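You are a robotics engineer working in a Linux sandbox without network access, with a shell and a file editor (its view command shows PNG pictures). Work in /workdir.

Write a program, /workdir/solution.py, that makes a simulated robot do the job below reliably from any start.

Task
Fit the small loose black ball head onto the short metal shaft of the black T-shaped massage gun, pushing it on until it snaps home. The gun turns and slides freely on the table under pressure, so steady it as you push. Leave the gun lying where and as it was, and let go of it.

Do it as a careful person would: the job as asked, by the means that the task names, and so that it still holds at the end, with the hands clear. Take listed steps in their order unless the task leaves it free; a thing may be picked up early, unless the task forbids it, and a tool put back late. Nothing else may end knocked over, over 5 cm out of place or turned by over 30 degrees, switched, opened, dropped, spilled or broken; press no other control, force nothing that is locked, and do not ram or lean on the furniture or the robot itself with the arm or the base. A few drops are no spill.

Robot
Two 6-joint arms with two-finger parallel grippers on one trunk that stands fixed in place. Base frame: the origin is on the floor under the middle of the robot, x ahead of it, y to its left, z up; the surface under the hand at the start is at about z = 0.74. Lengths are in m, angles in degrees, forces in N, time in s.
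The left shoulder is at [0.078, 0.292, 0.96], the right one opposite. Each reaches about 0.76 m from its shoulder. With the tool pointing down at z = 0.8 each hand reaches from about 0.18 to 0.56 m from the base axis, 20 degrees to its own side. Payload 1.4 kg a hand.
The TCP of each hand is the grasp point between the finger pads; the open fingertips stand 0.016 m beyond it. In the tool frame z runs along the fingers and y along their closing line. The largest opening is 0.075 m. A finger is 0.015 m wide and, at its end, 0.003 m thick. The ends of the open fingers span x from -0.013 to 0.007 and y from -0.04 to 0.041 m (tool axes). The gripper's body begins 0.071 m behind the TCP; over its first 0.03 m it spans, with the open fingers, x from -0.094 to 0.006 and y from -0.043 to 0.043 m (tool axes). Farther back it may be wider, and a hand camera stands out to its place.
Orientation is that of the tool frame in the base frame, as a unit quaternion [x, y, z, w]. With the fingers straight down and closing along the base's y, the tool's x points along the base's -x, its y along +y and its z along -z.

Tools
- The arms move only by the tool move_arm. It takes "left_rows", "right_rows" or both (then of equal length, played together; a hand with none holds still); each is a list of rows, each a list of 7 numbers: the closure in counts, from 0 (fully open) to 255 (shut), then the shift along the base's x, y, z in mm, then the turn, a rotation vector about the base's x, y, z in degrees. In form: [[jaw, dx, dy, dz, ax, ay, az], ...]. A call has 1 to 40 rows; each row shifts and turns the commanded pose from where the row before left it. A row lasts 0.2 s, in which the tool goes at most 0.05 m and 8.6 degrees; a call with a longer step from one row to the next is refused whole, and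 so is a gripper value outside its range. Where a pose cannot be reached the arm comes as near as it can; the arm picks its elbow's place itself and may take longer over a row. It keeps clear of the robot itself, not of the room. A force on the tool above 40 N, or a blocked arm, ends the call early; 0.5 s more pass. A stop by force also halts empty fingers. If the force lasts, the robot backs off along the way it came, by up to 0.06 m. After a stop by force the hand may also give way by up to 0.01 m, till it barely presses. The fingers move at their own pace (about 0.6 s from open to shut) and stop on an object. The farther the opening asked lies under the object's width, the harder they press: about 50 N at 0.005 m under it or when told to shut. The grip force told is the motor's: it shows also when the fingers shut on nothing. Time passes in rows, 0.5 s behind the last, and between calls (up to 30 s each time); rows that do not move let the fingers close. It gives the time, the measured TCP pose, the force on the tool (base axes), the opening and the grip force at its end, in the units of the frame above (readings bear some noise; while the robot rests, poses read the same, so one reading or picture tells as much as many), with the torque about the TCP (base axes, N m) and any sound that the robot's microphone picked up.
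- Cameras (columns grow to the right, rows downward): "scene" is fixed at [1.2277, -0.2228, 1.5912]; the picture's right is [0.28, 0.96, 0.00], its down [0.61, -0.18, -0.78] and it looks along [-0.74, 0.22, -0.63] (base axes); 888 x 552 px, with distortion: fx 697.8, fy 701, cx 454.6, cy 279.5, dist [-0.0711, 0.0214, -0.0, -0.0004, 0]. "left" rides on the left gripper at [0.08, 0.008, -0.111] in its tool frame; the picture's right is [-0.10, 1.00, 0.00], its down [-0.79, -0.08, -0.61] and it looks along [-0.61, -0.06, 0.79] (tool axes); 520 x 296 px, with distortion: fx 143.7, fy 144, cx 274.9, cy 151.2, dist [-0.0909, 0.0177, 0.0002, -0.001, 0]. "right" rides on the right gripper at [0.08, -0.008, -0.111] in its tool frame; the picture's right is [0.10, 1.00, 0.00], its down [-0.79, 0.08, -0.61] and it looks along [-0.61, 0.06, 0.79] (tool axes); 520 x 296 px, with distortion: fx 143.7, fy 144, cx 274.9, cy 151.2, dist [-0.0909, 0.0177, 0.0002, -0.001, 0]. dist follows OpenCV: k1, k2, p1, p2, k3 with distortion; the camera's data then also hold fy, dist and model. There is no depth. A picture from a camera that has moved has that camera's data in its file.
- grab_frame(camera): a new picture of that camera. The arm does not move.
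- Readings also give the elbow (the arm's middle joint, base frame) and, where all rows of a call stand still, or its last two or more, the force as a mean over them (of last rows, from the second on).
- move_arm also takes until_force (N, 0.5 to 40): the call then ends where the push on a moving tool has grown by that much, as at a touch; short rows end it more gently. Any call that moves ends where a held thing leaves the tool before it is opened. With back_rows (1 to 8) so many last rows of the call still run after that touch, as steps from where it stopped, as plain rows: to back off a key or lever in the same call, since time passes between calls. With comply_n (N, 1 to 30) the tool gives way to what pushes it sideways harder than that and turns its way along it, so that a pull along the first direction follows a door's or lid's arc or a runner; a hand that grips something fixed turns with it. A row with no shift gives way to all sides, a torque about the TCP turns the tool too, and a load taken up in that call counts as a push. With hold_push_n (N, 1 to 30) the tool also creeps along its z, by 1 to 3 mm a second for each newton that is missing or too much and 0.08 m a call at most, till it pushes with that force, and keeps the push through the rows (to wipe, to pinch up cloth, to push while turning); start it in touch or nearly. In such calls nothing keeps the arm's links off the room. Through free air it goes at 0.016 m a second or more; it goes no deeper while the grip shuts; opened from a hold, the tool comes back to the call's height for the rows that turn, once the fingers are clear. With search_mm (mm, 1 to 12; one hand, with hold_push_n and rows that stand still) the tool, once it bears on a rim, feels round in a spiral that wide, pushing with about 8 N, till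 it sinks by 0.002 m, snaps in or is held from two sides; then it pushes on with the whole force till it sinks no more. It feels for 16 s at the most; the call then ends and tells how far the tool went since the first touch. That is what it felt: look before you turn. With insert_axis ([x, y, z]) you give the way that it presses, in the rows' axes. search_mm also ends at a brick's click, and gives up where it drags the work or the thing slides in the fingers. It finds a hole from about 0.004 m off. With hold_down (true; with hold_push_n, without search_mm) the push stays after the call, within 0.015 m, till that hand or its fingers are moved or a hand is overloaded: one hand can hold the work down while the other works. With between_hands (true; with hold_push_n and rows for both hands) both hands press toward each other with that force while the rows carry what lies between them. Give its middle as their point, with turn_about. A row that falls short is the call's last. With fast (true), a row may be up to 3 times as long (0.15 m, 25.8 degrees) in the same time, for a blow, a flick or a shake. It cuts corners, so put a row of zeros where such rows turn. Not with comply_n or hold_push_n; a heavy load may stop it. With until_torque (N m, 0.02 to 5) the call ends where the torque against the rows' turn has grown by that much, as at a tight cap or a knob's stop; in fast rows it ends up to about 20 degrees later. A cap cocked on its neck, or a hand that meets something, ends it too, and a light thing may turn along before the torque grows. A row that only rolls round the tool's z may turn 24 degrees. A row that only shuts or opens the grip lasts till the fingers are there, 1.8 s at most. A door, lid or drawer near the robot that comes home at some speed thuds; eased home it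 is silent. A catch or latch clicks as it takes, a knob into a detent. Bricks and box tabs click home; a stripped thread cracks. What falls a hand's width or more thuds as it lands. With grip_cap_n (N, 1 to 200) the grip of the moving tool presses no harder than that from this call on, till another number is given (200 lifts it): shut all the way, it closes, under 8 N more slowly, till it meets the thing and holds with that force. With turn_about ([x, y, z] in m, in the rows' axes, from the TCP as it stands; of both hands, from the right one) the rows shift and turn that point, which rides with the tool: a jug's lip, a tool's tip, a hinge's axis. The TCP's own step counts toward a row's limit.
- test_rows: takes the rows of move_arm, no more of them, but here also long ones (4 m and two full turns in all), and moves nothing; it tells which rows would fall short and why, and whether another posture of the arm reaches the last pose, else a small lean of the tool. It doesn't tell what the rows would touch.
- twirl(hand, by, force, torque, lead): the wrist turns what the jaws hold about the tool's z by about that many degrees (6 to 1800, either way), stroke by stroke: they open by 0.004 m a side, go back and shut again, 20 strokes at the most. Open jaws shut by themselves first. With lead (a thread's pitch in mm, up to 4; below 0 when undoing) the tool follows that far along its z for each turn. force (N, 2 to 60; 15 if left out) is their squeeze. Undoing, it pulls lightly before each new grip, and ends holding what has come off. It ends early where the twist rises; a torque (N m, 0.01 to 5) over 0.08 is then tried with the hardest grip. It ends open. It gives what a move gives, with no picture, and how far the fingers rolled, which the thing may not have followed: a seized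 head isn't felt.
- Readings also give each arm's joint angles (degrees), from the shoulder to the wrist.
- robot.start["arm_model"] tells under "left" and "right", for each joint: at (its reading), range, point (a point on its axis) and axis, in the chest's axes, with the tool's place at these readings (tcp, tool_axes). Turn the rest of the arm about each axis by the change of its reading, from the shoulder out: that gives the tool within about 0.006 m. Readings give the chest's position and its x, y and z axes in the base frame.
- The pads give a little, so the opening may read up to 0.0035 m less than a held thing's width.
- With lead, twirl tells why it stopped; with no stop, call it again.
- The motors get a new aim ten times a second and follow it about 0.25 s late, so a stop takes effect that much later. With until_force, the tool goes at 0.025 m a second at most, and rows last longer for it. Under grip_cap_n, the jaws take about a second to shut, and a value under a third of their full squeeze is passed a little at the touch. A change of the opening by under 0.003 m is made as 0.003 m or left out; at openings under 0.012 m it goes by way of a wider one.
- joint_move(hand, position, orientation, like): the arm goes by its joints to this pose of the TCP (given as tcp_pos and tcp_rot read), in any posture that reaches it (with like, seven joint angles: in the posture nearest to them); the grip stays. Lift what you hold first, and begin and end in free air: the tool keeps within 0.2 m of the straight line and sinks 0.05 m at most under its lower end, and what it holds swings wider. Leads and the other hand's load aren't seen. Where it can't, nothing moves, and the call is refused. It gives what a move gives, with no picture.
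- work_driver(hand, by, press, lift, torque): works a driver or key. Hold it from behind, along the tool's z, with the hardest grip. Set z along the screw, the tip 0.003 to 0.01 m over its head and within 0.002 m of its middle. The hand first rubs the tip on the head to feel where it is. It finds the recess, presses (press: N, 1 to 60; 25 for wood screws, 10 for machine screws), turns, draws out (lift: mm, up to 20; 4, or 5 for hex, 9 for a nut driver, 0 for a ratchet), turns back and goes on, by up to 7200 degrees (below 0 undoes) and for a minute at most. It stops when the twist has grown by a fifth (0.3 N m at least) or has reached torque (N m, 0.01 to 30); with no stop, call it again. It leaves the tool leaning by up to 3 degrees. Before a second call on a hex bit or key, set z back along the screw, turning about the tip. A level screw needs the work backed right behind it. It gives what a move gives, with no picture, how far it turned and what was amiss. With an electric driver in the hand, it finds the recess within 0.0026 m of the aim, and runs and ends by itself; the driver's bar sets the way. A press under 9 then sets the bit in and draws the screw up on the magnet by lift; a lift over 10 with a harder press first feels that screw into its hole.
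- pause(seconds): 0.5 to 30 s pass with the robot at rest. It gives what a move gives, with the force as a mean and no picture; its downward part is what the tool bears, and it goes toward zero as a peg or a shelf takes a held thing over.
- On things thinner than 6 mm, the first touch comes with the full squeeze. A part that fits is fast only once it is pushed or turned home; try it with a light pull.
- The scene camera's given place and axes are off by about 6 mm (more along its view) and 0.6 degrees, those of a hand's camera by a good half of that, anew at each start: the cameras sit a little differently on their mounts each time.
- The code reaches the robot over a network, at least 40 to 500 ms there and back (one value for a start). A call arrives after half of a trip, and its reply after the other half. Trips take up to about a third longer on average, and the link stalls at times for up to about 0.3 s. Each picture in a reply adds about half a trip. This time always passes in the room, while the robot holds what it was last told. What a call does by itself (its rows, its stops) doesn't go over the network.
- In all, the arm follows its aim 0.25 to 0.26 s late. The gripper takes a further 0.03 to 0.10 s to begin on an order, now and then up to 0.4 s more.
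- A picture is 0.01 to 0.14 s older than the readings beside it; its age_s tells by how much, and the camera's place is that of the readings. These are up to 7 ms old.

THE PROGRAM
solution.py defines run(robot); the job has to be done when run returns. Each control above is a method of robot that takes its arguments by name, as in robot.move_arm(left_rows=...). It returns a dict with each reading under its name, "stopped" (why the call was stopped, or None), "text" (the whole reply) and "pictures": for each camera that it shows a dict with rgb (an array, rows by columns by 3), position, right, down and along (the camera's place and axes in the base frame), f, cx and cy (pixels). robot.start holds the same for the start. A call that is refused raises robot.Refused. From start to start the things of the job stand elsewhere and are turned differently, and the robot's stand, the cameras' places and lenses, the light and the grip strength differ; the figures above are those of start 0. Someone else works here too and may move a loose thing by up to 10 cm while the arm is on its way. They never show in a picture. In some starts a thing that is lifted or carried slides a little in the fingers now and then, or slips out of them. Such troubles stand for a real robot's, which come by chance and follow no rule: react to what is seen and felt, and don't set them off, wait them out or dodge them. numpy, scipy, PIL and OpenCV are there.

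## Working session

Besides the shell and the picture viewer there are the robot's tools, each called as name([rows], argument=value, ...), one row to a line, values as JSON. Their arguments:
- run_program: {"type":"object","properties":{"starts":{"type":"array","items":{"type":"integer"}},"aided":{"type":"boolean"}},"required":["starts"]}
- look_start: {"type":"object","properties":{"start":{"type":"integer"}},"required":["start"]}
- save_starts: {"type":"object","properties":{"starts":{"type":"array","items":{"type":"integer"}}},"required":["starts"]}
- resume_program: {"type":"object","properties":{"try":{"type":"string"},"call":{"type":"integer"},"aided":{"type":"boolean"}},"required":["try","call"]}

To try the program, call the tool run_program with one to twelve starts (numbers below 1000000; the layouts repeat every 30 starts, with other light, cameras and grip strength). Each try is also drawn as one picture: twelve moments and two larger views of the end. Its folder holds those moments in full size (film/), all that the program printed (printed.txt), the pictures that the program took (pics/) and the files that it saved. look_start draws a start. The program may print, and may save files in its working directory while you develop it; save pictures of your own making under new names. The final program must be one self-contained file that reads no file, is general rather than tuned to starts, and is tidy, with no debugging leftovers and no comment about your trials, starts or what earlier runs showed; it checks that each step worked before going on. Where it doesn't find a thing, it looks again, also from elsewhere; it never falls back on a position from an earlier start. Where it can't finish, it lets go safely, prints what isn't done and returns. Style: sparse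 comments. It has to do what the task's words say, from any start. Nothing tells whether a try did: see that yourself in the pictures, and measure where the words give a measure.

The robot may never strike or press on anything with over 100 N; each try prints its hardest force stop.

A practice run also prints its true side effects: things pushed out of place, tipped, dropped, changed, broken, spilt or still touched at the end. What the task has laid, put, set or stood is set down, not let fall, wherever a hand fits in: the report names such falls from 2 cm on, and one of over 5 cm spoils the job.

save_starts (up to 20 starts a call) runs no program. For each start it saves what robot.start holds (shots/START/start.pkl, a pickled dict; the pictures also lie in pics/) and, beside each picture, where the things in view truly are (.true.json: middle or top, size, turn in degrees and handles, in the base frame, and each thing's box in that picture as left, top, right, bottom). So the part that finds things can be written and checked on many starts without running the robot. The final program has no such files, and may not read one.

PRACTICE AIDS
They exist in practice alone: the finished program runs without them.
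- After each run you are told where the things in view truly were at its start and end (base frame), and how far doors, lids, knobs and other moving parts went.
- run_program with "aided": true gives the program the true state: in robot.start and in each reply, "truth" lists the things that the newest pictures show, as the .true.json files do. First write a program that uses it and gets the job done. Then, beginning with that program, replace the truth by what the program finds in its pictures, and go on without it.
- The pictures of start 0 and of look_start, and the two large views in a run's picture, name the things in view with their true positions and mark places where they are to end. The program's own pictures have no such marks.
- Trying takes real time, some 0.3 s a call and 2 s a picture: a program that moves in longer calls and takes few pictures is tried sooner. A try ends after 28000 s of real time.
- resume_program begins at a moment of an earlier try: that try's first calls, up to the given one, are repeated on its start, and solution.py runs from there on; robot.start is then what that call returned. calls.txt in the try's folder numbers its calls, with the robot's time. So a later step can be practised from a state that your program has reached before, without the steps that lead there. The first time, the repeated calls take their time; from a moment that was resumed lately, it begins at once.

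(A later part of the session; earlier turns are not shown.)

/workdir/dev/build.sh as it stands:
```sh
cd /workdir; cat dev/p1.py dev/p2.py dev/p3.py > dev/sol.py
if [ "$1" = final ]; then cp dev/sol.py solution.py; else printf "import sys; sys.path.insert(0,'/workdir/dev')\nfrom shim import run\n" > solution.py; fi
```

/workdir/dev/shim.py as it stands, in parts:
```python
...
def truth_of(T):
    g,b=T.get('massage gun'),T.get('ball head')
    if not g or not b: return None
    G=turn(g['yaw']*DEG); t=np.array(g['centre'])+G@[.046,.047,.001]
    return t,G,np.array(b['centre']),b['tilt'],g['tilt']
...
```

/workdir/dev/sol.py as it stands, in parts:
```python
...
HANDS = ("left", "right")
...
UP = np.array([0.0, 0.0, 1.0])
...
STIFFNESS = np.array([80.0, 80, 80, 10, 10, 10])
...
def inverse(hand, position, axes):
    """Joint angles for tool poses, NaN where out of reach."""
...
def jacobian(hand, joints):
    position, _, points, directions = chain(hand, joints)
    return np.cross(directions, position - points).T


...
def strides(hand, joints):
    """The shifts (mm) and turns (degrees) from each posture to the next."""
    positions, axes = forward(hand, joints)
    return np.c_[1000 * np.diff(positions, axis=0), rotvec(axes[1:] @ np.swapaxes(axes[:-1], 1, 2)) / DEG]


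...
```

```bash
cd /workdir; grep -l -i "snap" runs/*/printed.txt runs/*/*.txt 2>/dev/null | sort -u | head -30; for s in 1 0 26; do echo == $s; grep -v "^L" runs/031*start$s/log.txt | cut -c1-200 | grep -B7 -A14 heard; done
```

```text
runs/031_start0/log.txt
runs/031_start1/log.txt
runs/031_start26/log.txt
== 1
# bring_ball [ 20.   0.  22.] [ 5.  5.  5.] ['right']
   41  35.3 move r3 p[438.3 -63.6 786.3] F[-2.6 -0.8  1. ] g25.2 true[49.3 -0.5 22. ] t3 
# bring_ball [ 16.   0.   2.] [ 3.  3.  3.] ('left', 'right', 'scene')
   43  36.4 move r2 p[440.2 -58.2 770. ] F[-1.6 -1.4  2.9] g25.2 true[ 44.3   3.3   6. ] t2 
   44  37.1 move r1 p[436.2 -57.2 766.3] F[ 3.8  0.4 -0.5] g25.2 true[42.1 -0.1  2. ] t2 
# bring_ball [ 4.  0.  0.] [ 2.   0.9  0.9] ('left', 'right', 'scene')
   48  38.2 move r1 p[433.2 -47.8 763. ] F[-1.6 -1.3  2.5] g27.2 true[32.6 -0.  -1. ] t3 
   49  39.0 move r1 p[432.5 -46.6 763. ] F[-0.2 -1.3  1. ] g27.9 true[31.6  0.3 -1. ] t3 ('!!', {'heard': 'snap'})
   50  39.7 move r1 p[432.3 -45.3 763.8] F[-1.2 -0.6  1.3] g28.1 true[ 28.5   0.3   0. ] t3 
   54  40.9 move r1 p[432.7 -46.6 763.7] F[-6.  -1.3  2. ] g28.1 true[ 28.5   0.3   0. ] t3 
# press 3.0
   58  42.6 move l4 p[ 390.4   72.1  766.7] F[-0.3  1.6  3.8] g42.8 r4 p[431.3 -44.3 763.9] F[-2.6 -2.1  1.4] g28.1 true[ 28.5   0.3   0. ] t2 
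# press 12.0
   61  45.0 move l8 p[ 390.5   71.7  766.3] F[-3.5  6.6  9. ] g42.7 r8 p[430.5 -42.  764.7] F[ 2.8 -9.4  0.1] g28.1 true[ 28.5   0.3   0. ] t2 
# press 0
   62  47.6 move l10 p[ 390.5   72.5  766.9] F[ 1.6 -0.5  2.4] g42.7 r10 p[433.3 -46.  763.6] F[-1.2  0.1  1.4] g28.1 true[ 28.5   0.3   0. ] t2 
# press -4.0
   63  49.3 move l6 p[ 390.8   74.4  766. ] F[ 0.1 -0.9  4.3] g42.7 r6 p[433.7 -47.4 763.2] F[-2.6  3.4  1. ] g28.1 true[ 28.5   0.3   0. ] t2 
# press 0
   66  51.4 move l6 p[ 390.7   72.6  766.4] F[-2.3  1.1  1.1] g42.7 r6 p[433.1 -46.2 763.5] F[-3.4 -0.2  1.1] g28.1 true[ 28.5   0.3   0. ] t2 
# let_go
   67  52.3 move r1 p[432.5 -46.6 763.6] F[-2.5 -0.2  1. ] g50.0 true[ 28.5   0.3   0. ] t1 
== 0
# bring_ball [ 4.  0.  0.] [ 2.   0.9  0.9] ('left', 'right', 'scene')
   41  48.1 move l2 p[ 582.9  239.5  761.5] F[ 6.3 -0.8 -0.5] g26.7 true[40.8  3.2 -5. ] t2 
   42  49.0 move l1 p[ 573.5  235.5  761.1] F[-2.8  1.5  0.5] g27.8 true[30.   3.1 -4. ] t2 
   43  49.9 move l1 p[ 572.6  235.2  761.9] F[ 0.7  1.6 -3. ] g27.8 true[29.1  3.4 -4. ] t2 
   44  50.9 move l1 p[ 571.2  235.3  761.8] F[-1.9  0.9 -0.7] g27.8 true[28.1  3.8 -4. ] t2 
   45  51.8 move l1 p[ 571.4  235.3  762. ] F[-0.4  0.7 -1.5] g27.8 true[28.1  3.8 -4. ] t2 
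   46  52.7 move l1 p[ 571.3  235.3  763.1] F[-2.4  1.2 -0.9] g27.8 true[28.1  3.8 -3. ] t2 
   47  53.7 move l1 p[ 573.1  233.2  764.7] F[ 2.8 -0.4  0.5] g27.8 true[28.9  0.3 -1. ] t2 ('!!', {'heard': 'snap'})
   48  54.6 move l1 p[ 574.5  234.   766. ] F[ 7.8 -1.4 -1.9] g27.8 true[28.6 -0.6  0. ] t2 
   52  56.5 move l1 p[ 574.2  234.4  765.6] F[ 2.9 -1.7  0.3] g27.8 true[28.6 -0.6  0. ] t2 
   53  57.4 move l1 p[ 574.3  234.1  765.6] F[ 2.1 -1.3  1. ] g27.8 true[28.6 -0.6  0. ] t2 
   54  58.3 move l1 p[ 574.5  234.8  765.6] F[ 5.  -2.1  0.6] g27.8 true[28.6 -0.6  0. ] t2 
   55  59.2 move l1 p[ 574.6  234.8  765.6] F[ 2.3 -2.3  2.1] g27.8 true[29.9 -0.1  0. ] t2 
   56  60.1 move l1 p[ 574.4  234.8  765.2] F[-1.   0.2  2.3] g27.6 true[29.9 -0.1  0. ] t2 
   60  62.2 move l1 p[ 575.1  235.   765.4] F[ 2.3 -3.3  3.8] g27.6 true[ 28.1   1.6   0. ] t2 
   61  63.1 move l1 p[ 575.2  235.2  765.3] F[ 3.3 -3.   3.9] g27.6 true[ 27.7   0.7   0. ] t2 
   62  64.2 move l1 p[ 576.   235.4  765.5] F[ 6.2 -1.8  2.8] g27.6 true[ 28.7   0.3   0. ] t2 
   63  65.1 move l1 p[ 575.9  235.5  765.3] F[ 3.5 -2.1  4.2] g27.6 true[ 28.7   0.3   0. ] t2 
   64  66.0 move l1 p[ 575.9  235.5  765.1] F[ 3.3 -2.   3.6] g27.6 true[28.7  0.3 -1. ] t2 
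   65  66.9 move l1 p[ 575.9  235.5  765.1] F[ 2.6 -1.5  4.5] g27.6 true[28.7  0.3 -1. ] t2 
   66  67.8 move l1 p[ 575.8  235.8  764.9] F[-1.9 -0.3  4.7] g27.6 true[28.7  0.3 -1. ] t2 
   70  69.8 move l1 p[ 575.8  236.   765.1] F[-0.5 -1.2  3.9] g27.6 true[28.7  0.3 -1. ] t2 
== 26
   72  67.0 move l3 p[ 576.9  138.4  788.6] F[ 4.3 -0.6  2. ] g25.0 true[50.4 -1.  25. ] t2 
# bring_ball [ 16.   0.   2.] [ 3.  3.  3.] ('left', 'right', 'scene')
   74  68.1 move l2 p[ 569.7  138.4  766.5] F[ 6.7 -1.6  0. ] g25.0 true[ 43.6   0.2   2. ] t2 
# bring_ball [ 4.  0.  0.] [ 2.   0.9  0.9] ('left', 'right', 'scene')
   78  69.5 move l2 p[ 562.9  137.9  759.1] F[11.3 -2.8 -1. ] g27.1 true[37.6  1.2 -5. ] t2 
   79  70.3 move l1 p[ 555.3  134.8  759.3] F[ 5.9 -0.5 -1.5] g27.7 true[29.2 -0.4 -5. ] t3 
   80  71.0 move l1 p[ 554.3  135.1  759.3] F[-1.6  0.3 -2.9] g27.7 true[28.3 -0.2 -5. ] t3 
   81  71.8 move l1 p[ 554.6  135.8  762.6] F[ 0.4 -0.5 -1.7] g27.7 true[28.1 -1.2 -2. ] t3 ('!!', {'heard': 'snap'})
   82  72.6 move l1 p[ 554.9  137.1  764.8] F[-3.8  1.2 -2.4] g27.7 true[28.3 -0.2  0. ] t2 
   83  73.3 move l1 p[ 554.9  137.   764.8] F[-5.1  1.4 -2.1] g27.7 true[28.3 -0.2  0. ] t2 
   84  74.1 move l1 p[ 554.7  136.1  764.8] F[-1.8  0.3 -1. ] g27.7 true[28.3 -0.2  0. ] t2 
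   85  74.8 move l1 p[ 554.7  135.8  764.7] F[-2.   1.2 -0.5] g27.7 true[28.3 -0.2  0. ] t2 
   89  76.1 move l1 p[ 554.9  136.6  764.3] F[-9.3  2.9  0.1] g27.7 true[28.3 -0.2  0. ] t2 
   90  76.9 move l1 p[ 555.2  135.6  764.7] F[ 2.3  0.9 -0.7] g27.7 true[28.3 -0.2  0. ] t2 
   91  77.7 move l1 p[ 555.7  135.9  764.5] F[-2.3  1.7 -0.5] g27.7 true[28.3 -0.2  0. ] t2 
   92  78.5 move l1 p[ 556.   136.5  764.6] F[-3.5  0.8 -0.4] g27.7 true[29.2 -0.4  0. ] t2 
   93  79.2 move l1 p[ 556.3  135.8  764.6] F[-0.9  0.8  0.6] g27.7 true[28.3 -0.2  0. ] t1 
   94  80.0 move l1 p[ 557.   136.   764.5] F[-2.   1.2  0.3] g27.7 true[28.3 -0.2  0. ] t1 
# press 3.0
   98  82.3 move l6 p[ 555.6  134.9  764. ] F[-1.9  1.6 -0.1] g27.7 r6 p[ 482.3   66.8  769. ] F[-5.2 -3.1  4.3] g36.5 true[29.2 -0.4  0. ] t1 
# press 12.0
  101  85.9 move l14 p[ 551.4  133.8  763. ] F[ 12.2   0.9   2.2] g27.7 r14 p[ 484.1   64.5  766.4] F[-2.7 -1.3 10.1] g36.5 true[28.3 -0.2  0. ] t1 
```

```bash
cd /workdir; ls runs; cat dev/xp.py | head -80
```

```text
003_start22
004_start26
005_start3
006_start3
007_start3
008_start3
009_start1
010_start1
011_start1
012_start10
012_start17
013_start1
014_start1
015_start1
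016_start1
017_start1
018_start1
018_start31
018_start61
018_start91
019_start1
019_start31
020_start1
021_start1
022_start61
023_start61
024_start61
025_start31
025_start61
025_start91
026_start31
027_start61
028_start61
029_start61
030_start15
031_start0
031_start1
031_start18
031_start22
031_start26
031_start4
031_start7
031_start8
import numpy as np
from scipy.spatial.transform import Rotation as Ro
from kin import *
import pickle
np.set_printoptions(precision=1,suppress=True,linewidth=200)
DOWN=Ro.from_quat([0,1,0,0])
def rz(a): return Ro.from_euler('z',a,degrees=True)
def rv(v): return Ro.from_rotvec(v,degrees=True)
BP=np.array([.003,.018,.002,.005,.004,.004]);BM=np.array([-.003,-.009,-.014,-.005,-.004,-.004])
K=np.array([80,80,80,10,10,10.])
class X:
    def __init__(s,robot):
        s.robot=robot; s.log=[]; s.r=robot.start
        s.cmd={h:s.pose(h) for h in('left','right')}; s.jaw={h:(0 if s.r[h+'_finger_gap']>.07 else 255) for h in s.cmd}
    def restore(s,run):
        import glob
        L=pickle.load(open(glob.glob(f'/workdir/runs/{run}*/log.pkl')[0],'rb'))
        for h in s.cmd:
            c=[e for e in L if e[0]==h]
            if c:
                e=min(c[::-1],key=lambda e:round(abs(e[3]-s.q(h)).sum(),3)); s.cmd[h]=s.P(h,e[2])
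    def pose(s,h): return np.array(s.r[h+'_tcp_pos']), Ro.from_quat(s.r[h+'_tcp_rot'])
    def thing(s,n): return [t for t in s.r['truth'] if t['name']==n][0]
    def ball(s): return np.array(s.thing('ball head')['centre'])
    def gun(s):
        g=s.thing('massage gun'); R=rz(g['yaw'])*rv([0,-g['tilt'] if g['tilt']>4 else 0,0]); return np.array(g['centre'])+R.apply([.046,.047,.001]),R
    def rel(s):
        t,R=s.gun(); return R.inv().apply(s.ball()-t)*1000
    def go(s,step=.025,ang=6,tail=1,tag='',kw={},**tg):
        n=1
        for h,(p,R) in tg.items():
            p0,R0=s.cmd[h]; n=max(n,np.ceil(np.linalg.norm(p-p0)/step),np.ceil(np.degrees((R*R0.inv()).magnitude())/ang))
        n=int(n); a={}
        for h,(p,R) in tg.items():
            p0,R0=s.cmd[h]; a[h+'_rows']=[[s.jaw[h],*((p-p0)*1000/n),*((R*R0.inv()).as_rotvec(degrees=True)/n)]]*n+[[s.jaw[h],0,0,0,0,0,0]]*tail
            s.cmd[h]=(np.array(p),R)
        s.r=s.robot.move_arm(**a,**kw); s.say(tag,tg)
        for h in tg:
            if any(k.startswith(h+' hand out of reach') for k in s.r) or 'blocked' in str(s.r['stopped']): s.cmd[h]=s.pose(h)
        for h in tg: s.log.append((h,tag,s.qc(h),s.q(h),np.r_[s.r.get(h+'_mean force',s.r[h+'_wrist_force']),s.r[h+'_ft_torque']]))
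        pickle.dump(s.log,open('log.pkl','wb'))
    def q(s,h):
        a=s.r[h+'_joint angles']; sg=-1 if h=='left' else 1
        q=np.radians([sg*a[0],a[1],a[3]-13.72,a[4],-sg*(a[5]-90),sg*a[6]])
        p,R=s.pose(h); p0,R0=fk(h,q); J=jac(h,q)
        W=np.r_[[1/3e-5]*3,[1/6e-4]*3]; e=np.r_[p-p0,Ro.from_matrix(R.as_matrix()@R0.T).as_rotvec()]
        return q+np.linalg.lstsq(np.vstack([J*W[:,None],np.eye(6)/5e-4]),np.r_[e*W,np.zeros(6)],rcond=None)[0]
    def qc(s,h): p,R=s.cmd[h]; return ik(h,p,R.as_matrix())
    def P(s,h,q): p,R=fk(h,q); return p,Ro.from_matrix(R)
    def servo(s,h,p,R,n=4,tag='servo',tol=.0008,**k):
        for i in range(n):
            q=s.q(h); e=s.qc(h)-q; p0,R0=s.pose(h); J=jac(h,q)
            if np.linalg.norm(p0-p)<tol: break
            if np.linalg.norm(p0-p)>.008: d=ik(h,p,R.as_matrix())-q
            else:
                w=np.array([1,.5,.5,1,1,.3]); d=w*(np.linalg.pinv(J[:3]*w)@(p-p0))
            lever=np.linalg.norm(J[:3],axis=0)
            en=np.where(d>0,np.maximum(BP,np.minimum(e,BP+.02)),np.minimum(BM,np.maximum(e,BM-.02)))
            qc=np.where(abs(d)*np.maximum(lever,.1)>.0003,q+d+en,q+e)
            s.go(**{h:s.P(h,qc)},tag=tag,**k)
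    def fine(s,h,p,n=5,tol=.0007,tag='fine',gain=.85):
        for i in range(n):
            q=s.q(h); p0,R0=s.pose(h)
            if np.linalg.norm(p0-p)<tol: break
            w=np.array([1,0,1,1,1,.2]); d=w*(np.linalg.pinv(jac(h,q)[:3]*w)@(p-p0))
            qc=s.qc(h)+d*gain; qc[1]=q[1]+.004
            s.go(**{h:s.P(h,qc)},tag=tag,tail=0,step=.004)
    def say(s,tag,hs):
        o=f"{s.r['clock']:6.1f} {tag}"
        for h in hs:
            p,R=s.pose(h); pc,Rc=s.cmd[h]
            o+=f" {h[0]}: p{p*1000} e{(p-pc)*1000} r{(R*Rc.inv()).as_rotvec(degrees=True)} F{np.array(s.r.get(h+'_mean force',s.r[h+'_wrist_force']))} g{s.r[h+'_finger_gap']*1000:.1f}"
        extra={k:v for k,v in s.r.items() if not k.startswith(('left_tcp','right_tcp','chest')) and not k.endswith(('_force','mean force','_torque','_gap','joint angles','_elbow',"tool's z of")) and k not in('text','clock','truth','pictures') and v}
        print(o,extra or '',[l for l in s.r['text'].split('\n') if l.split(':')[0] not in s.r] or '')
    def by(s,h,d,**k): s.go(**{h:(s.cmd[h][0]+np.array(d)/1000,s.cmd[h][1])},**k)
    def grip(s,h,j,**k): s.jaw[h]=j; s.go(**{h:s.cmd[h]},tail=0,tag='grip',**k)
    def look(s,*cams):
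        for c in cams: s.r['truth']=s.robot.grab_frame(camera=c)['truth']
```

```bash
cd /workdir; cat > dev/t5.py <<'E'
import pickle,sys,glob,numpy as np
sys.path.insert(0,'dev')
for d in sys.argv[1:]:
    st,EV=pickle.load(open(glob.glob(f'runs/{d}')[0]+'/events.pkl','rb'))
    print(d); last=None
    for name,a,T,n,g in EV:
        if name=='follow' and 'ball head' in T:
            b,gn=T['ball head'],T['massage gun']
            y=np.radians(gn['yaw']); G=np.array([[np.cos(y),-np.sin(y),0],[np.sin(y),np.cos(y),0],[0,0,1]])
            rel=(np.array(b['centre'])-np.array(gn['centre'])-G@[.046,.047,.001])@G*1000
            if rel[0]<45 and abs(rel[1])<20: print('  ',n,np.round(rel,1),'byaw',b['yaw'],'gyaw',gn['yaw'],'rel',round((b['yaw']-gn['yaw']+180)%360-180),'tilt',b['tilt'],a[0].get('heard',''))
    print(T['ball head'])
E
python3 dev/t5.py '030_start15' '031_start1' '031_start26' | cut -c1-250
```

```text
030_start15
   34 [42.3  1.3  4. ] byaw -78.0 gyaw -54.0 rel -24 tilt 1 
   38 [31.9 -1.  -2. ] byaw -78.0 gyaw -54.0 rel -24 tilt 0 
   39 [31.9 -1.  -1. ] byaw -78.0 gyaw -54.0 rel -24 tilt 0 
   40 [30.9  1.   3. ] byaw -78.0 gyaw -54.0 rel -24 tilt 1 
   41 [30.1  1.6  3. ] byaw -78.0 gyaw -54.0 rel -24 tilt 1 
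   42 [30.1  1.6  2. ] byaw -78.0 gyaw -54.0 rel -24 tilt 1 
   43 [27.5 -0.3  1. ] byaw -78.0 gyaw -54.0 rel -24 tilt 1 
   44 [27.5 -0.3  1. ] byaw -78.0 gyaw -54.0 rel -24 tilt 1 
   45 [28.1  0.5  2. ] byaw -78.0 gyaw -54.0 rel -24 tilt 1 
   49 [28.1  0.5  1. ] byaw -78.0 gyaw -54.0 rel -24 tilt 1 
   53 [28.1  0.5  1. ] byaw -78.0 gyaw -54.0 rel -24 tilt 1 
   57 [28.1  0.5  1. ] byaw -78.0 gyaw -54.0 rel -24 tilt 1 
   61 [27.5 -0.3  2. ] byaw -78.0 gyaw -54.0 rel -24 tilt 2 
   64 [26.7  0.3  2. ] byaw -78.0 gyaw -54.0 rel -24 tilt 2 
   65 [27.3  1.1  1. ] byaw -79.0 gyaw -54.0 rel -25 tilt 2 
   66 [29.7 -0.6  2. ] byaw -79.0 gyaw -54.0 rel -25 tilt 2 
   69 [28.9 -0.1  2. ] byaw -79.0 gyaw -54.0 rel -25 tilt 2 
   70 [28.9 -0.1  1. ] byaw -79.0 gyaw -54.0 rel -25 tilt 1 
   71 [28.9 -0.1  1. ] byaw -79.0 gyaw -54.0 rel -25 tilt 1 
   74 [28.9 -0.1  1. ] byaw -79.0 gyaw -54.0 rel -25 tilt 1 
   75 [28.9 -0.1  1. ] byaw -79.0 gyaw -54.0 rel -25 tilt 1 
{'name': 'ball head', 'centre': [0.408, 0.102, 0.762], 'size': [0.03, 0.03, 0.03], 'yaw': -79.0, 'tilt': 1, 'foot_top_z': [0.747, 0.778]}
031_start1
   43 [44.3  3.3  6. ] byaw -82.0 gyaw -71.0 rel -11 tilt 2 
   44 [42.1 -0.1  2. ] byaw -82.0 gyaw -71.0 rel -11 tilt 2 
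   48 [32.6 -0.  -1. ] byaw -82.0 gyaw -71.0 rel -11 tilt 3 
   49 [31.6  0.3 -1. ] byaw -82.0 gyaw -71.0 rel -11 tilt 3 snap
   50 [28.5  0.3  0. ] byaw -82.0 gyaw -71.0 rel -11 tilt 3 
   54 [28.5  0.3  0. ] byaw -82.0 gyaw -71.0 rel -11 tilt 3 
   58 [28.5  0.3  0. ] byaw -82.0 gyaw -71.0 rel -11 tilt 2 
   61 [28.5  0.3  0. ] byaw -82.0 gyaw -71.0 rel -11 tilt 2 
   62 [28.5  0.3  0. ] byaw -82.0 gyaw -71.0 rel -11 tilt 2 
   63 [28.5  0.3  0. ] byaw -82.0 gyaw -71.0 rel -11 tilt 2 
   66 [28.5  0.3  0. ] byaw -82.0 gyaw -71.0 rel -11 tilt 2 
   67 [28.5  0.3  0. ] byaw -82.0 gyaw -71.0 rel -11 tilt 1 
   68 [28.5  0.3  0. ] byaw -82.0 gyaw -71.0 rel -11 tilt 1 
   71 [28.5  0.3  0. ] byaw -82.0 gyaw -71.0 rel -11 tilt 1 
   72 [28.5  0.3  0. ] byaw -82.0 gyaw -71.0 rel -11 tilt 1 
{'name': 'ball head', 'centre': [0.432, -0.043, 0.761], 'size': [0.03, 0.03, 0.03], 'yaw': -82.0, 'tilt': 1, 'foot_top_z': [0.746, 0.776]}
031_start26
   74 [43.6  0.2  2. ] byaw -75.0 gyaw 10.0 rel -85 tilt 2 
   78 [37.6  1.2 -5. ] byaw -76.0 gyaw 10.0 rel -86 tilt 2 
   79 [29.2 -0.4 -5. ] byaw -76.0 gyaw 10.0 rel -86 tilt 3 
   80 [28.3 -0.2 -5. ] byaw -76.0 gyaw 10.0 rel -86 tilt 3 
   81 [28.1 -1.2 -2. ] byaw -75.0 gyaw 10.0 rel -85 tilt 3 snap
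   82 [28.3 -0.2  0. ] byaw -75.0 gyaw 10.0 rel -85 tilt 2 
   83 [28.3 -0.2  0. ] byaw -75.0 gyaw 10.0 rel -85 tilt 2 
   84 [28.3 -0.2  0. ] byaw -75.0 gyaw 10.0 rel -85 tilt 2 
   85 [28.3 -0.2  0. ] byaw -75.0 gyaw 10.0 rel -85 tilt 2 
   89 [28.3 -0.2  0. ] byaw -75.0 gyaw 10.0 rel -85 tilt 2 
   90 [28.3 -0.2  0. ] byaw -75.0 gyaw 10.0 rel -85 tilt 2 
   91 [28.3 -0.2  0. ] byaw -75.0 gyaw 10.0 rel -85 tilt 2 
   92 [29.2 -0.4  0. ] byaw -75.0 gyaw 10.0 rel -85 tilt 2 
   93 [28.3 -0.2  0. ] byaw -75.0 gyaw 10.0 rel -85 tilt 1 
   94 [28.3 -0.2  0. ] byaw -75.0 gyaw 10.0 rel -85 tilt 1 
   98 [29.2 -0.4  0. ] byaw -75.0 gyaw 10.0 rel -85 tilt 1 
   101 [28.3 -0.2  0. ] byaw -75.0 gyaw 10.0 rel -85 tilt 1 
   102 [28.3 -0.2  0. ] byaw -75.0 gyaw 10.0 rel -85 tilt 1 
   103 [28.4  0.9  0. ] byaw -75.0 gyaw 9.0 rel -84 tilt 1 
   106 [28.3 -0.   0. ] byaw -76.0 gyaw 9.0 rel -85 tilt 1 
   107 [28.3 -0.   0. ] byaw -76.0 gyaw 9.0 rel -85 tilt 1 
   108 [28.3 -0.   0. ] byaw -76.0 gyaw 9.0 rel -85 tilt 1 
   111 [28.3 -0.   0. ] byaw -76.0 gyaw 9.0 rel -85 tilt 1 
   112 [28.3 -0.   0. ] byaw -76.0 gyaw 9.0 rel -85 tilt 1 
{'name': 'ball head', 'centre': [0.566, 0.134, 0.761], 'size': [0.03, 0.03, 0.03], 'yaw': -76.0, 'tilt': 1, 'foot_top_z': [0.746, 0.776]}
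```

```bash
cd /workdir; python3 - <<'E'
import pickle,glob
for d in ['030_start15','031_start1','031_start26','031_start0','031_start4']:
    st,EV=pickle.load(open(f'runs/{d}/events.pkl','rb'))
    T=EV[-1][2]; print(d,T['ball head'],T['massage gun'])
E
for d in runs/01[3-9]* runs/02*; do echo $d $(grep -c . $d/printed.txt) $(tail -2 $d/printed.txt | cut -c1-220); done; cat dev/ex1.py | head -50
```

```text
030_start15 {'name': 'ball head', 'centre': [0.408, 0.102, 0.762], 'size': [0.03, 0.03, 0.03], 'yaw': -79.0, 'tilt': 1, 'foot_top_z': [0.747, 0.778]} {'name': 'massage gun', 'centre': [0.326, 0.135, 0.76], 'size': [0.118, 0.136, 0.042], 'yaw': -54.0, 'tilt': 1, 'foot_top_z': [0.737, 0.782]}
031_start1 {'name': 'ball head', 'centre': [0.432, -0.043, 0.761], 'size': [0.03, 0.03, 0.03], 'yaw': -82.0, 'tilt': 1, 'foot_top_z': [0.746, 0.776]} {'name': 'massage gun', 'centre': [0.363, 0.012, 0.76], 'size': [0.118, 0.136, 0.042], 'yaw': -71.0, 'tilt': 1, 'foot_top_z': [0.737, 0.782]}
031_start26 {'name': 'ball head', 'centre': [0.566, 0.134, 0.761], 'size': [0.03, 0.03, 0.03], 'yaw': -76.0, 'tilt': 1, 'foot_top_z': [0.746, 0.776]} {'name': 'massage gun', 'centre': [0.5, 0.076, 0.76], 'size': [0.118, 0.136, 0.042], 'yaw': 9.0, 'tilt': 1, 'foot_top_z': [0.737, 0.782]}
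031_start0 {'name': 'ball head', 'centre': [0.576, 0.239, 0.761], 'size': [0.03, 0.03, 0.03], 'yaw': -58.0, 'tilt': 1, 'foot_top_z': [0.746, 0.776]} {'name': 'massage gun', 'centre': [0.522, 0.17, 0.76], 'size': [0.118, 0.136, 0.042], 'yaw': 19.0, 'tilt': 1, 'foot_top_z': [0.737, 0.782]}
031_start4 {'name': 'ball head', 'centre': [0.296, 0.155, 0.762], 'size': [0.03, 0.03, 0.03], 'yaw': -56.0, 'tilt': 1, 'foot_top_z': [0.747, 0.778]} {'name': 'massage gun', 'centre': [0.332, 0.235, 0.76], 'size': [0.118, 0.136, 0.042], 'yaw': -147.0, 'tilt': 1, 'foot_top_z': [0.737, 0.782]}
runs/013_start1 35 54.5 F16 l: p[361.4 24.1 765.8] e[ 7.6 43.3 2. ] r[ 7.6 -1.4 7.3] F[-4. 8.5 9. ] g36.6 r: p[427.5 -34.1 763.3] e[ 30.6 -48.5 -25.9] r[-10.5 -4.3 -4. ] F[ 6.2 -13.1 -0.5] g28.2 rel [27.1 -1.2 0. ] [0.363, 0.012, 0.76] -70.0 1
runs/014_start1 16 66.8 F32 l: p[358.7 27.4 765. ] e[18.3 82.6 6.4] r[14.1 -2.4 15.2] F[-6.1 15.2 20.6] g36.6 r: p[424.3 -24.4 764.5] e[ 62.9 -83.1 -55.6] r[-19.7 -9.6 -7.9] F[ 6.1 -25.3 -1. ] g28.2 rel [26.7 0.1 0. ] [0.361, 0.017, 0.76] -69.0 1
runs/015_start1 9 73.2 pull r: p[429.4 -33.7 759.9] e[-0.8 1.3 -0.4] r[0.2 0.2 0.1] F[-1.8 -0.4 -0.5] g28.2 rel [29.5 -1. -3. ]
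runs/016_start1 76 chest axes: [[1.0, 0.0, 0.0002], [0.0, 1.0, -0.0002], [-0.0002, 0.0002, 1.0]] rel [24.3 10.6 7. ] {'name': 'ball head', 'centre': [0.434, -0.02, 0.768], 'size': [0.03, 0.03, 0.03], 'yaw': -153.0, 'tilt': 43, 'foot_top_z': [0.746, 0.79]} {'name': 'massage gun', 'centre': [0.355, 0.025, 0.76], '
runs/017_start1 93 raise Refused(got["refused"]) Refused: the rows must be a list of 1 to 40 entries
runs/018_start1 68 chest axes: [[1.0, 0.0, 0.0002], [0.0, 1.0, -0.0001], [-0.0002, 0.0001, 1.0]] 53.1 unload l: p[380.5 -22.9 758.5] e[ 7.8 -10.8 11. ] r[-1.8 -2.3 -0.6] F[-1.3 1.6 4. ] g0.0 r: p[ 482.2 -142.8 762.9] e[-0.9 2.1 0.1] r[0.4 0.2 0.2] F[-5. 0.5 -0.5] g28.2
runs/018_start31 49 REL [27.6 -0.3 2. ] [0.364, 0.014, 0.76] -69.0 1 -160.0 7 53.1 unload l: p[363.7 28.1 766.7] e[-6.1 8.3 -8.1] r[1.2 1.7 1.2] F[-0.7 3.2 0.5] g36.5 r: p[433.8 -40.1 763.1] e[0.5 4.3 6.6] r[ 1.6 -0.3 -0.2] F[-1.4 -0.1 2. ] g28.3
runs/018_start61 49 raise Refused(got["refused"]) Refused: the rows must be a list of 1 to 40 entries
runs/018_start91 60 REL [27. -1.6 -1. ] [0.354, 0.071, 0.76] -65.0 1 56.0 62 80.2 unload l: p[353.7 83.2 769.1] e[-10.5 8.3 -4.4] r[2.1 1.3 3.9] F[-2.3 2.8 0.6] g36.4 r: p[422.5 14.2 760.7] e[ 0.2 2.7 -0.3] r[ 0.2 -0.3 0.3] F[-1. -0.1 0. ] g27.7
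runs/019_start1 4 1:[28.8 -1.9 0. ] 2:[27.8 -1.6 0. ] 4:[27.8 -1.6 0. ] 7:[27.8 -1.6 0. ] 10:[26.9 -1.2 0. ] 14:[26.9 -1.2 0. ] 18:[26.9 -1.2 0. ] 22:[27.7 -2.5 0. ] search [28.1 -4.7 -1. ]
runs/019_start31 4 1:[40.8 -0.5 57. ] 2:[36.9 -1.7 58.3] 4:[26.7 -3.9 60.5] 7:[ 11.4 -11.3 63.4] search [ 1.9 -7.4 57. ]
runs/020_start1 6 1:[28.3 0.4 1. ] 2:[28. -0.6 0. ] 4:[26.7 -1.2 0. ] 7:[26.7 -1.2 0. ] 10:[26.7 -1.2 0. ] 14:[26.7 -1.2 0. ] 18:[27.8 -1.6 0. ] 22:[27.8 -1.6 0. ] search [30.2 -8.7 -2. ]
runs/021_start1 10 40 [26.8 -3.1 0. ] [10.78, -25.99, -3.0] [-6.01, 17.55, 29.88] None [] 44 [ 30.8 -10. -3. ] [12.67, -27.86, -3.85] [-6.71, 17.78, 33.07] stopped in row 4 (right hand): the arm was blocked; the commanded pose is now the measured one []
runs/022_start61 14 ~~~^^^^^^^^^^^^^^^^^^^^ KeyError: 'right_mean force'
runs/023_start61 25 raise Refused(got["refused"]) Refused: the rows must be a list of 1 to 40 entries
runs/024_start61 5 1:[28.8 -1.9 1. ] 2:[28.3 -3.8 1. ] 4:[28.3 -3.8 1. ] 7:[28.3 -3.8 2. ] 10:[28.3 -3.8 2. ] 14:[28.3 -3.8 2. ] 18:[28.3 -3.8 2. ] 22:[27.3 -3.4 2. ] 26:[26.4 -3.1 2. ] 30:[27.3 -3.4 2. ] let go [26.9 -7.6 -6. ]
runs/025_start31 6 3:[27.4 -0.3 1. ] 7:[27.4 -0.3 1. ] 12:[27.4 -0.3 1. ] 17:[27.4 -0.3 1. ] 22:[26.5 0.1 1. ] 26:[27.3 -1.2 1. ] let go [32.1 0.1 -7. ]
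runs/025_start61 5 3:[28.5 0.3 2. ] 7:[28.5 0.3 2. ] 12:[28.5 0.3 2. ] 17:[27.5 0.7 1. ] 22:[27.5 0.7 2. ] 26:[26.6 1. 2. ] let go [27.2 -0.3 1. ]
runs/025_start91 6 3:[27.8 -1.6 1. ] 7:[26.9 -1.2 1. ] 12:[27.2 -0.3 0. ] 17:[27.1 -1.2 0. ] 22:[27.1 -1.2 1. ] 26:[26.1 -0.9 0. ] let go [28.4 -9.2 -7. ]
runs/026_start31 2 [28.7 0.3 2. ] let go [27.7 0.7 1. ] {'name': 'ball head', 'centre': [0.434, -0.04, 0.762], 'size': [0.03, 0.03, 0.03], 'yaw': -160.0, 'tilt': 1, 'foot_top_z': [0.747, 0.777]}
runs/027_start61 20 raise Refused(got["refused"]) Refused: the rows must be a list of 1 to 40 entries
runs/028_start61 20 raise Refused(got["refused"]) Refused: the rows must be a list of 1 to 40 entries
runs/029_start61 5 13 23 [31.2 1.5 -1. ]14 [28.6 -0.6 3. ]13 [29.9 -0.1 3. ]14 [53. 1.7 -4. ]17 10 23 [28.3 -0.6 3. ]12 [28.2 -1.6 2. ]11 [29.5 -1. 2. ]11 [28.3 -0.6 3. ]12
from xp import *
from plan0 import *
import sys
OUT=sys.stdout; sys.stdout=open('log.txt','w',buffering=1)
def tell(*a): print(*a); print(*a,file=OUT)
def setup(x,H=(90,-10,10),B=(180,-25,0)):
    t,G=x.gun()
    Rh=G*Ro.from_matrix(orient(*H)[0]); ph=t+G.apply([-.06,-.04,0])-Rh.apply([0,0,.006])
    Rb=G*Ro.from_matrix(orient(*B)[0])
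    return ph,Rh,Rb
def pick(x,R):
    for k in range(3):
        x.look('scene','right'); ball=x.ball(); p=ball-R.apply([-.002,0,.003])
        x.go(right=(p+[0,0,.05],R),tail=6); x.look('right')
        if np.linalg.norm(x.ball()-ball)<.002: break
    x.servo('right',p+[0,0,.002],R,n=1,tol=.002); x.fine('right',p,n=2,tol=.0015)
    x.grip('right',255); x.look('right'); tell('ball in tool',x.pose('right')[1].inv().apply(x.ball()-x.pose('right')[0])*1000,x.thing('ball head')['yaw'],x.thing('ball head')['tilt'])
    x.by('right',[0,0,40])
def hold(x,**k):
    p0,R0,_=setup(x,**k)
    for i in range(4):
        ph,Rh,Rb=setup(x,**k); x.go(left=(ph+[0,0,.04],Rh),tail=10); x.look('left')
        if np.linalg.norm(setup(x,**k)[0]-ph)<.002: break
    x.servo('left',ph,Rh,n=2,tol=.002); x.grip('left',255); x.look('left')
    if np.linalg.norm(p0-ph)>.01:
        x.go(left=(p0+[0,0,.01],R0)); x.servo('left',p0,R0,n=2); x.look('left')
def align(x,Rb):
    t,G=x.gun(); x.go(right=(t+G.apply([.06,0,0])+[0,0,.025],Rb)); x.look('right')
    x.servo('right',x.pose('right')[0]+G.apply(np.array([40,0,0])-x.rel())/1000,Rb,n=2)
    for i in range(30):
        t,G=x.gun(); r=x.rel(); off=np.hypot(*r[1:])
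        if off<.9 and r[0]<28.7: break
        gx=min(max(r[0]-3,30),35) if off>.9 else max(r[0]-2,27.5)
        x.fine('right',x.pose('right')[0]+G.apply(np.array([gx,0,0])-r)/1000,n=1,tol=0); print('rel',x.rel())
    tell('aligned',x.rel(),x.thing('ball head')['yaw'],x.thing('ball head')['tilt'],x.thing('massage gun')['yaw'],x.thing('massage gun')['tilt'])
def push(x,fs=(3,7,12,17,22,26),ff=(.5,.7)):
    t,G=x.gun(); ax=G.apply([1,0,0]); at=t+ax*.028
    q0={h:x.qc(h) for h in x.cmd}
    d={h:sg*jac(h,x.q(h),at)[:3].T@ax/K for h,sg in(('left',1),('right',-1))}
    dn=jac('left',x.q('left'))[:3].T@[0,0,-1]/K
    o=''
    for f in fs:
        x.go(tag=f'F{f}',tail=2,step=.004,left=x.P('left',q0['left']+d['left']*f*ff[0]+dn*f*ff[1]),right=x.P('right',q0['right']+d['right']*f)); o+=f' {f}:{x.rel()}'
        if x.rel()[0]<24: print(x.r['text']); break
    tell(o); x.look('left','right')
    x.go(tag='unload',step=.01,left=x.P('left',q0['left']+d['left']*8*ff[0]+dn*8*ff[1]),right=x.P('right',q0['right']+d['right']*3))
    x.go(tag='unload',step=.01,left=x.P('left',q0['left']),right=x.P('right',q0['right']+d['right']*1)); x.grip('right',100); x.by('right',[0,0,0],tail=3); tell('let go',x.rel())
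def put(x,p,R):
    x.go(right=(p+[0,0,.03],R)); x.look('right')
    x.servo('right',x.pose('right')[0]+p-x.ball(),R,n=2,tol=.002); x.fine('right',x.pose('right')[0]+p-x.ball()-[0,0,.001],n=2)
```

```bash
cd /workdir; bash dev/build.sh; cat > solution.py <<'E'
import sys; sys.path.insert(0,'/workdir/dev')
from sol import *
from shim import truth_of
np.set_printoptions(precision=1,suppress=True)
def run(robot):
    r=robot.start
    def q(h): return inverse(h,np.array(r[h+'_tcp_pos']),Rotation.from_quat(r[h+'_tcp_rot']).as_matrix())
    q0=q('right'); J=jacobian('right',q0); cur=q0.copy()
    def say(tag):
        T={t['name']:t for t in r['truth']}; t=truth_of(T)
        print(tag,(t[2]-t[0])@t[1]*1000,T['ball head']['foot_top_z'],T['massage gun']['foot_top_z'],t[3],t[4],r.get('right_mean force'),r.get('heard',''),r['stopped'] or '')
    for f in (-3,-6,-9,-12,-16,-20,-25,0):
        g=q0+J.T@(f*UP)/STIFFNESS
        rows=[[255,*x] for x in strides('right',np.linspace(cur,g,9)).tolist()+[[0]*6]*3]; cur=g
        r=robot.move_arm(right_rows=rows); say(f)
        if r.get('heard') and f: 
            g=q0; rows=[[255,*x] for x in strides('right',np.linspace(cur,g,9)).tolist()+[[0]*6]*3]
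            r=robot.move_arm(right_rows=rows); say(0); break
    r=robot.move_arm(right_rows=[[80,0,0,0,0,0,0]]*5); say('open')
E
```

```text
(no output)
```

resume_program(try="030_start15", call=69, aided=true)

```text
start 15: the program ran to its end; ended at 106 s after 7 calls; force stops 0; side effects: massage gun is still touched; picture: runs/032_start15/film.png
truly, at the start (base frame, m): massage gun middle [0.331, 0.058, 0.76], turned -55.0 degrees; ball head middle [0.37, -0.06, 0.755], turned -90.0 degrees; flat side panel middle [0.615, 0.269, 0.74], its own corners [[0.509, 0.327, 0.74], [0.507, 0.215, 0.74], [0.722, 0.211, 0.74], [0.724, 0.323, 0.74]], 100% lying open; mate cup middle [0.558, -0.217, 0.788], turned -90.0 degrees; flask cup middle [0.558, -0.315, 0.972], turned -70.0 degrees; flat side panel middle [0.676, 0.261, 0.741], its own corners [[0.572, 0.323, 0.741], [0.565, 0.212, 0.741], [0.78, 0.198, 0.74], [0.787, 0.31, 0.74]], 100% lying open; vacuum flask middle [0.558, -0.315, 0.857], turned -70.0 degrees; phone middle [0.647, -0.07, 0.79], turned -130.0 degrees; inner tier steel tube middle [0.567, 0.552, 0.951], turned -164.0 degrees; panel sleeve middle [0.566, 0.556, 0.951], turned -164.0 degrees; loose steel tube middle [0.729, 0.053, 0.745], turned -90.0 degrees; inner tier side panel middle [0.566, 0.556, 0.85], its own corners [[0.55, 0.61, 0.758], [0.582, 0.502, 0.758], [0.582, 0.502, 0.942], [0.55, 0.61, 0.942]], 5% lying open
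truly, at the end (base frame, m): massage gun middle [0.327, 0.135, 0.76], turned -54.0 degrees; ball head middle [0.408, 0.102, 0.761], turned -78.0 degrees; flat side panel middle [0.615, 0.269, 0.74], its own corners [[0.509, 0.327, 0.74], [0.507, 0.215, 0.74], [0.722, 0.211, 0.74], [0.724, 0.323, 0.74]], 100% lying open; phone middle [0.647, -0.07, 0.79], turned -130.0 degrees; flat side panel middle [0.676, 0.261, 0.741], its own corners [[0.572, 0.323, 0.741], [0.565, 0.212, 0.741], [0.78, 0.198, 0.74], [0.787, 0.31, 0.74]], 100% lying open; loose steel tube middle [0.729, 0.053, 0.745], turned -90.0 degrees; loose steel tube middle [0.741, 0.028, 0.745], turned -92.0 degrees; mate cup middle [0.558, -0.217, 0.788], turned -90.0 degrees; loose steel tube middle [0.77, 0.04, 0.745], turned -92.0 degrees; loose steel tube middle [0.775, 0.008, 0.745], turned -92.0 degrees; green carton middle [0.733, -0.138, 0.767], turned -130.0 degrees; carton lid middle [0.733, -0.138, 0.795], turned to -0.0 degrees (shut 0.0, open 170.0); vacuum flask middle [0.558, -0.315, 0.857], turned -70.0 degrees
truly, parts that move: carton lid turns from 0 (shut) to 170 (open) degrees: -0 at the start, -0 to -0 on the way, -0 at the end
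-3 [28.9 -0.1  1. ] [0.747, 0.778] [0.737, 0.782] 2 1 [-5.31, -2.08, 4.51]  
-6 [28.9 -0.1  1. ] [0.746, 0.778] [0.737, 0.783] 2 1 [0.22, 0.4, 7.55]  
-9 [28.9 -0.1  1. ] [0.746, 0.777] [0.737, 0.783] 2 1 [-3.0, -0.75, 9.71]  
-12 [28.9 -0.1  1. ] [0.746, 0.777] [0.737, 0.783] 1 1 [1.83, 2.2, 12.38]  
-16 [28.9 -0.1  0. ] [0.746, 0.776] [0.737, 0.783] 1 1 [-2.52, -0.76, 16.3] snap 
0 [28.3 -0.9  0. ] [0.746, 0.776] [0.738, 0.783] 1 1 [-1.7, -0.07, 0.89]  
open [28.3 -0.9  0. ] [0.745, 0.776] [0.738, 0.783] 1 1 [-2.52, -0.75, 0.92]
```

```bash
cd /workdir; cat > solution.py <<'E'
import sys; sys.path.insert(0,'/workdir/dev')
from sol import *
from shim import truth_of
np.set_printoptions(precision=1,suppress=True)
def run(robot):
    S={'r':robot.start}
    def q(h): r=S['r']; return inverse(h,np.array(r[h+'_tcp_pos']),Rotation.from_quat(r[h+'_tcp_rot']).as_matrix())
    q0={h:q(h) for h in HANDS}; J={h:jacobian(h,q0[h]) for h in HANDS}; cur=dict(q0)
    def say(tag):
        r=S['r'];T={t['name']:t for t in r['truth']}; t=truth_of(T)
        print(tag,(t[2]-t[0])@t[1]*1000,T['ball head']['foot_top_z'],T['massage gun']['foot_top_z'],t[3],t[4],r.get('right_mean force'),r.get('heard',''),r['stopped'] or '')
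    def press(f):
        a={}
        for h,F in(('right',f*UP),('left',-max(f,0)*1.5*UP)):
            g=q0[h]+J[h].T@F/STIFFNESS
            a[h+'_rows']=[[255,*x] for x in strides(h,np.linspace(cur[h],g,7)).tolist()+[[0]*6]*2]; cur[h]=g
        S['r']=robot.move_arm(**a); say(f)
    for f in (2,4,6,8,10,6,3,0,-3,-6,-10,-13,-14,-15,-16,-18,0,2,4,6,8,10,0): press(f)
    S['r']=robot.move_arm(right_rows=[[80,0,0,0,0,0,0]]*5); say('open')
E
```

```text
(no output)
```

resume_program(try="030_start15", call=69, aided=true)

```text
start 15: the program ran to its end; ended at 146 s after 24 calls; force stops 0; side effects: massage gun is still touched; picture: runs/033_start15/film.png
truly, at the start (base frame, m): massage gun middle [0.331, 0.058, 0.76], turned -55.0 degrees; ball head middle [0.37, -0.06, 0.755], turned -90.0 degrees; flat side panel middle [0.615, 0.269, 0.74], its own corners [[0.509, 0.327, 0.74], [0.507, 0.215, 0.74], [0.722, 0.211, 0.74], [0.724, 0.323, 0.74]], 100% lying open; mate cup middle [0.558, -0.217, 0.788], turned -90.0 degrees; flask cup middle [0.558, -0.315, 0.972], turned -70.0 degrees; flat side panel middle [0.676, 0.261, 0.741], its own corners [[0.572, 0.323, 0.741], [0.565, 0.212, 0.741], [0.78, 0.198, 0.74], [0.787, 0.31, 0.74]], 100% lying open; vacuum flask middle [0.558, -0.315, 0.857], turned -70.0 degrees; phone middle [0.647, -0.07, 0.79], turned -130.0 degrees; inner tier steel tube middle [0.567, 0.552, 0.951], turned -164.0 degrees; panel sleeve middle [0.566, 0.556, 0.951], turned -164.0 degrees; loose steel tube middle [0.729, 0.053, 0.745], turned -90.0 degrees; inner tier side panel middle [0.566, 0.556, 0.85], its own corners [[0.55, 0.61, 0.758], [0.582, 0.502, 0.758], [0.582, 0.502, 0.942], [0.55,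 0.61, 0.942]], 5% lying open
truly, at the end (base frame, m): massage gun middle [0.326, 0.135, 0.76], turned -54.0 degrees; ball head middle [0.405, 0.092, 0.754], turned -63.0 degrees; flat side panel middle [0.615, 0.269, 0.74], its own corners [[0.509, 0.327, 0.74], [0.507, 0.215, 0.74], [0.722, 0.211, 0.74], [0.724, 0.323, 0.74]], 100% lying open; phone middle [0.647, -0.07, 0.79], turned -130.0 degrees; flat side panel middle [0.676, 0.261, 0.741], its own corners [[0.572, 0.323, 0.741], [0.565, 0.212, 0.741], [0.78, 0.198, 0.74], [0.787, 0.31, 0.74]], 100% lying open; loose steel tube middle [0.729, 0.053, 0.745], turned -90.0 degrees; loose steel tube middle [0.741, 0.028, 0.745], turned -92.0 degrees; mate cup middle [0.558, -0.217, 0.788], turned -90.0 degrees; loose steel tube middle [0.77, 0.04, 0.745], turned -92.0 degrees; loose steel tube middle [0.775, 0.008, 0.745], turned -92.0 degrees; green carton middle [0.733, -0.138, 0.767], turned -130.0 degrees; carton lid middle [0.733, -0.138, 0.795], turned to -0.0 degrees (shut 0.0, open 170.0); vacuum flask middle [0.558, -0.315, 0.857], turned -70.0 degrees
truly, parts that move: carton lid turns from 0 (shut) to 170 (open) degrees: -0 at the start, -0 to -0 on the way, -0 at the end
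2 [28.9 -0.1  3. ] [0.749, 0.78] [0.737, 0.782] 2 1 [-6.62, -2.92, 0.53]  
4 [ 28.2   4.1   7. ] [0.752, 0.784] [0.737, 0.782] 3 1 [1.34, 0.86, -1.47]  
6 [ 26.8   8.9  15. ] [0.76, 0.793] [0.737, 0.782] 4 1 [7.19, 4.47, -2.66]  
8 [ 24.1  12.1  24. ] [0.768, 0.801] [0.737, 0.782] 6 1 [-0.39, 0.16, -2.43]  
10 [ 20.7  15.8  36. ] [0.78, 0.814] [0.737, 0.782] 8 1 [2.61, 1.58, -1.98]  
6 [ 24.7  12.9  28. ] [0.773, 0.806] [0.737, 0.782] 6 1 [-0.39, 0.12, 0.36]  
3 [ 29.2   7.1  15. ] [0.76, 0.791] [0.737, 0.782] 3 1 [2.06, 1.6, 0.68]  
0 [33.7  1.4 -1. ] [0.745, 0.776] [0.737, 0.782] 1 1 [-5.32, -2.81, 1.72]  
-3 [36.1 -0.3 -6. ] [0.739, 0.77] [0.737, 0.782] 1 1 [-0.93, -0.14, 3.35]  
-6 [36.9 -0.9 -6. ] [0.739, 0.77] [0.737, 0.782] 1 1 [-2.13, -1.5, 6.17]  
-10 [36.9 -0.9 -6. ] [0.739, 0.77] [0.737, 0.782] 1 1 [-3.96, -2.22, 9.46]  
-13 [36.9 -0.9 -6. ] [0.739, 0.77] [0.737, 0.782] 1 1 [-4.92, -3.2, 13.06]  
-14 [36.9 -0.9 -6. ] [0.739, 0.77] [0.737, 0.782] 1 1 [-3.29, -1.58, 13.5]  
-15 [36.9 -0.9 -6. ] [0.739, 0.77] [0.737, 0.782] 1 1 [0.61, 0.16, 13.9]  
-16 [36.3 -1.7 -6. ] [0.739, 0.77] [0.737, 0.782] 1 1 [2.35, 1.38, 15.31]  
-18 [36.3 -1.7 -6. ] [0.739, 0.77] [0.737, 0.782] 1 1 [0.13, -0.07, 17.24]  
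0 [36.3 -1.7 -6. ] [0.74, 0.77] [0.737, 0.782] 1 1 [2.28, 1.29, -0.67]  
2 [34.8  3.  -1. ] [0.745, 0.776] [0.737, 0.782] 1 1 [2.58, 1.03, -1.62]  
4 [ 32.4   4.8   4. ] [0.749, 0.781] [0.737, 0.782] 3 1 [-0.08, -0.14, -2.31]  
6 [ 29.    8.5  14. ] [0.759, 0.791] [0.737, 0.782] 4 1 [0.77, -0.07, -2.24]  
8 [ 25.5  12.3  25. ] [0.769, 0.803] [0.737, 0.782] 6 1 [-0.8, -0.38, -2.34]  
10 [ 22.6  16.8  38. ] [0.781, 0.816] [0.737, 0.782] 8 1 [4.12, 2.02, -2.26]  
0 [ 34.8   3.    0. ] [0.746, 0.777] [0.737, 0.783] 1 1 [-1.55, -1.22, 1.47]  
open [35.2 -8.4 -7. ] [0.73, 0.779] [0.737, 0.783] 41 1 [-1.29, -0.88, 1.29]
```

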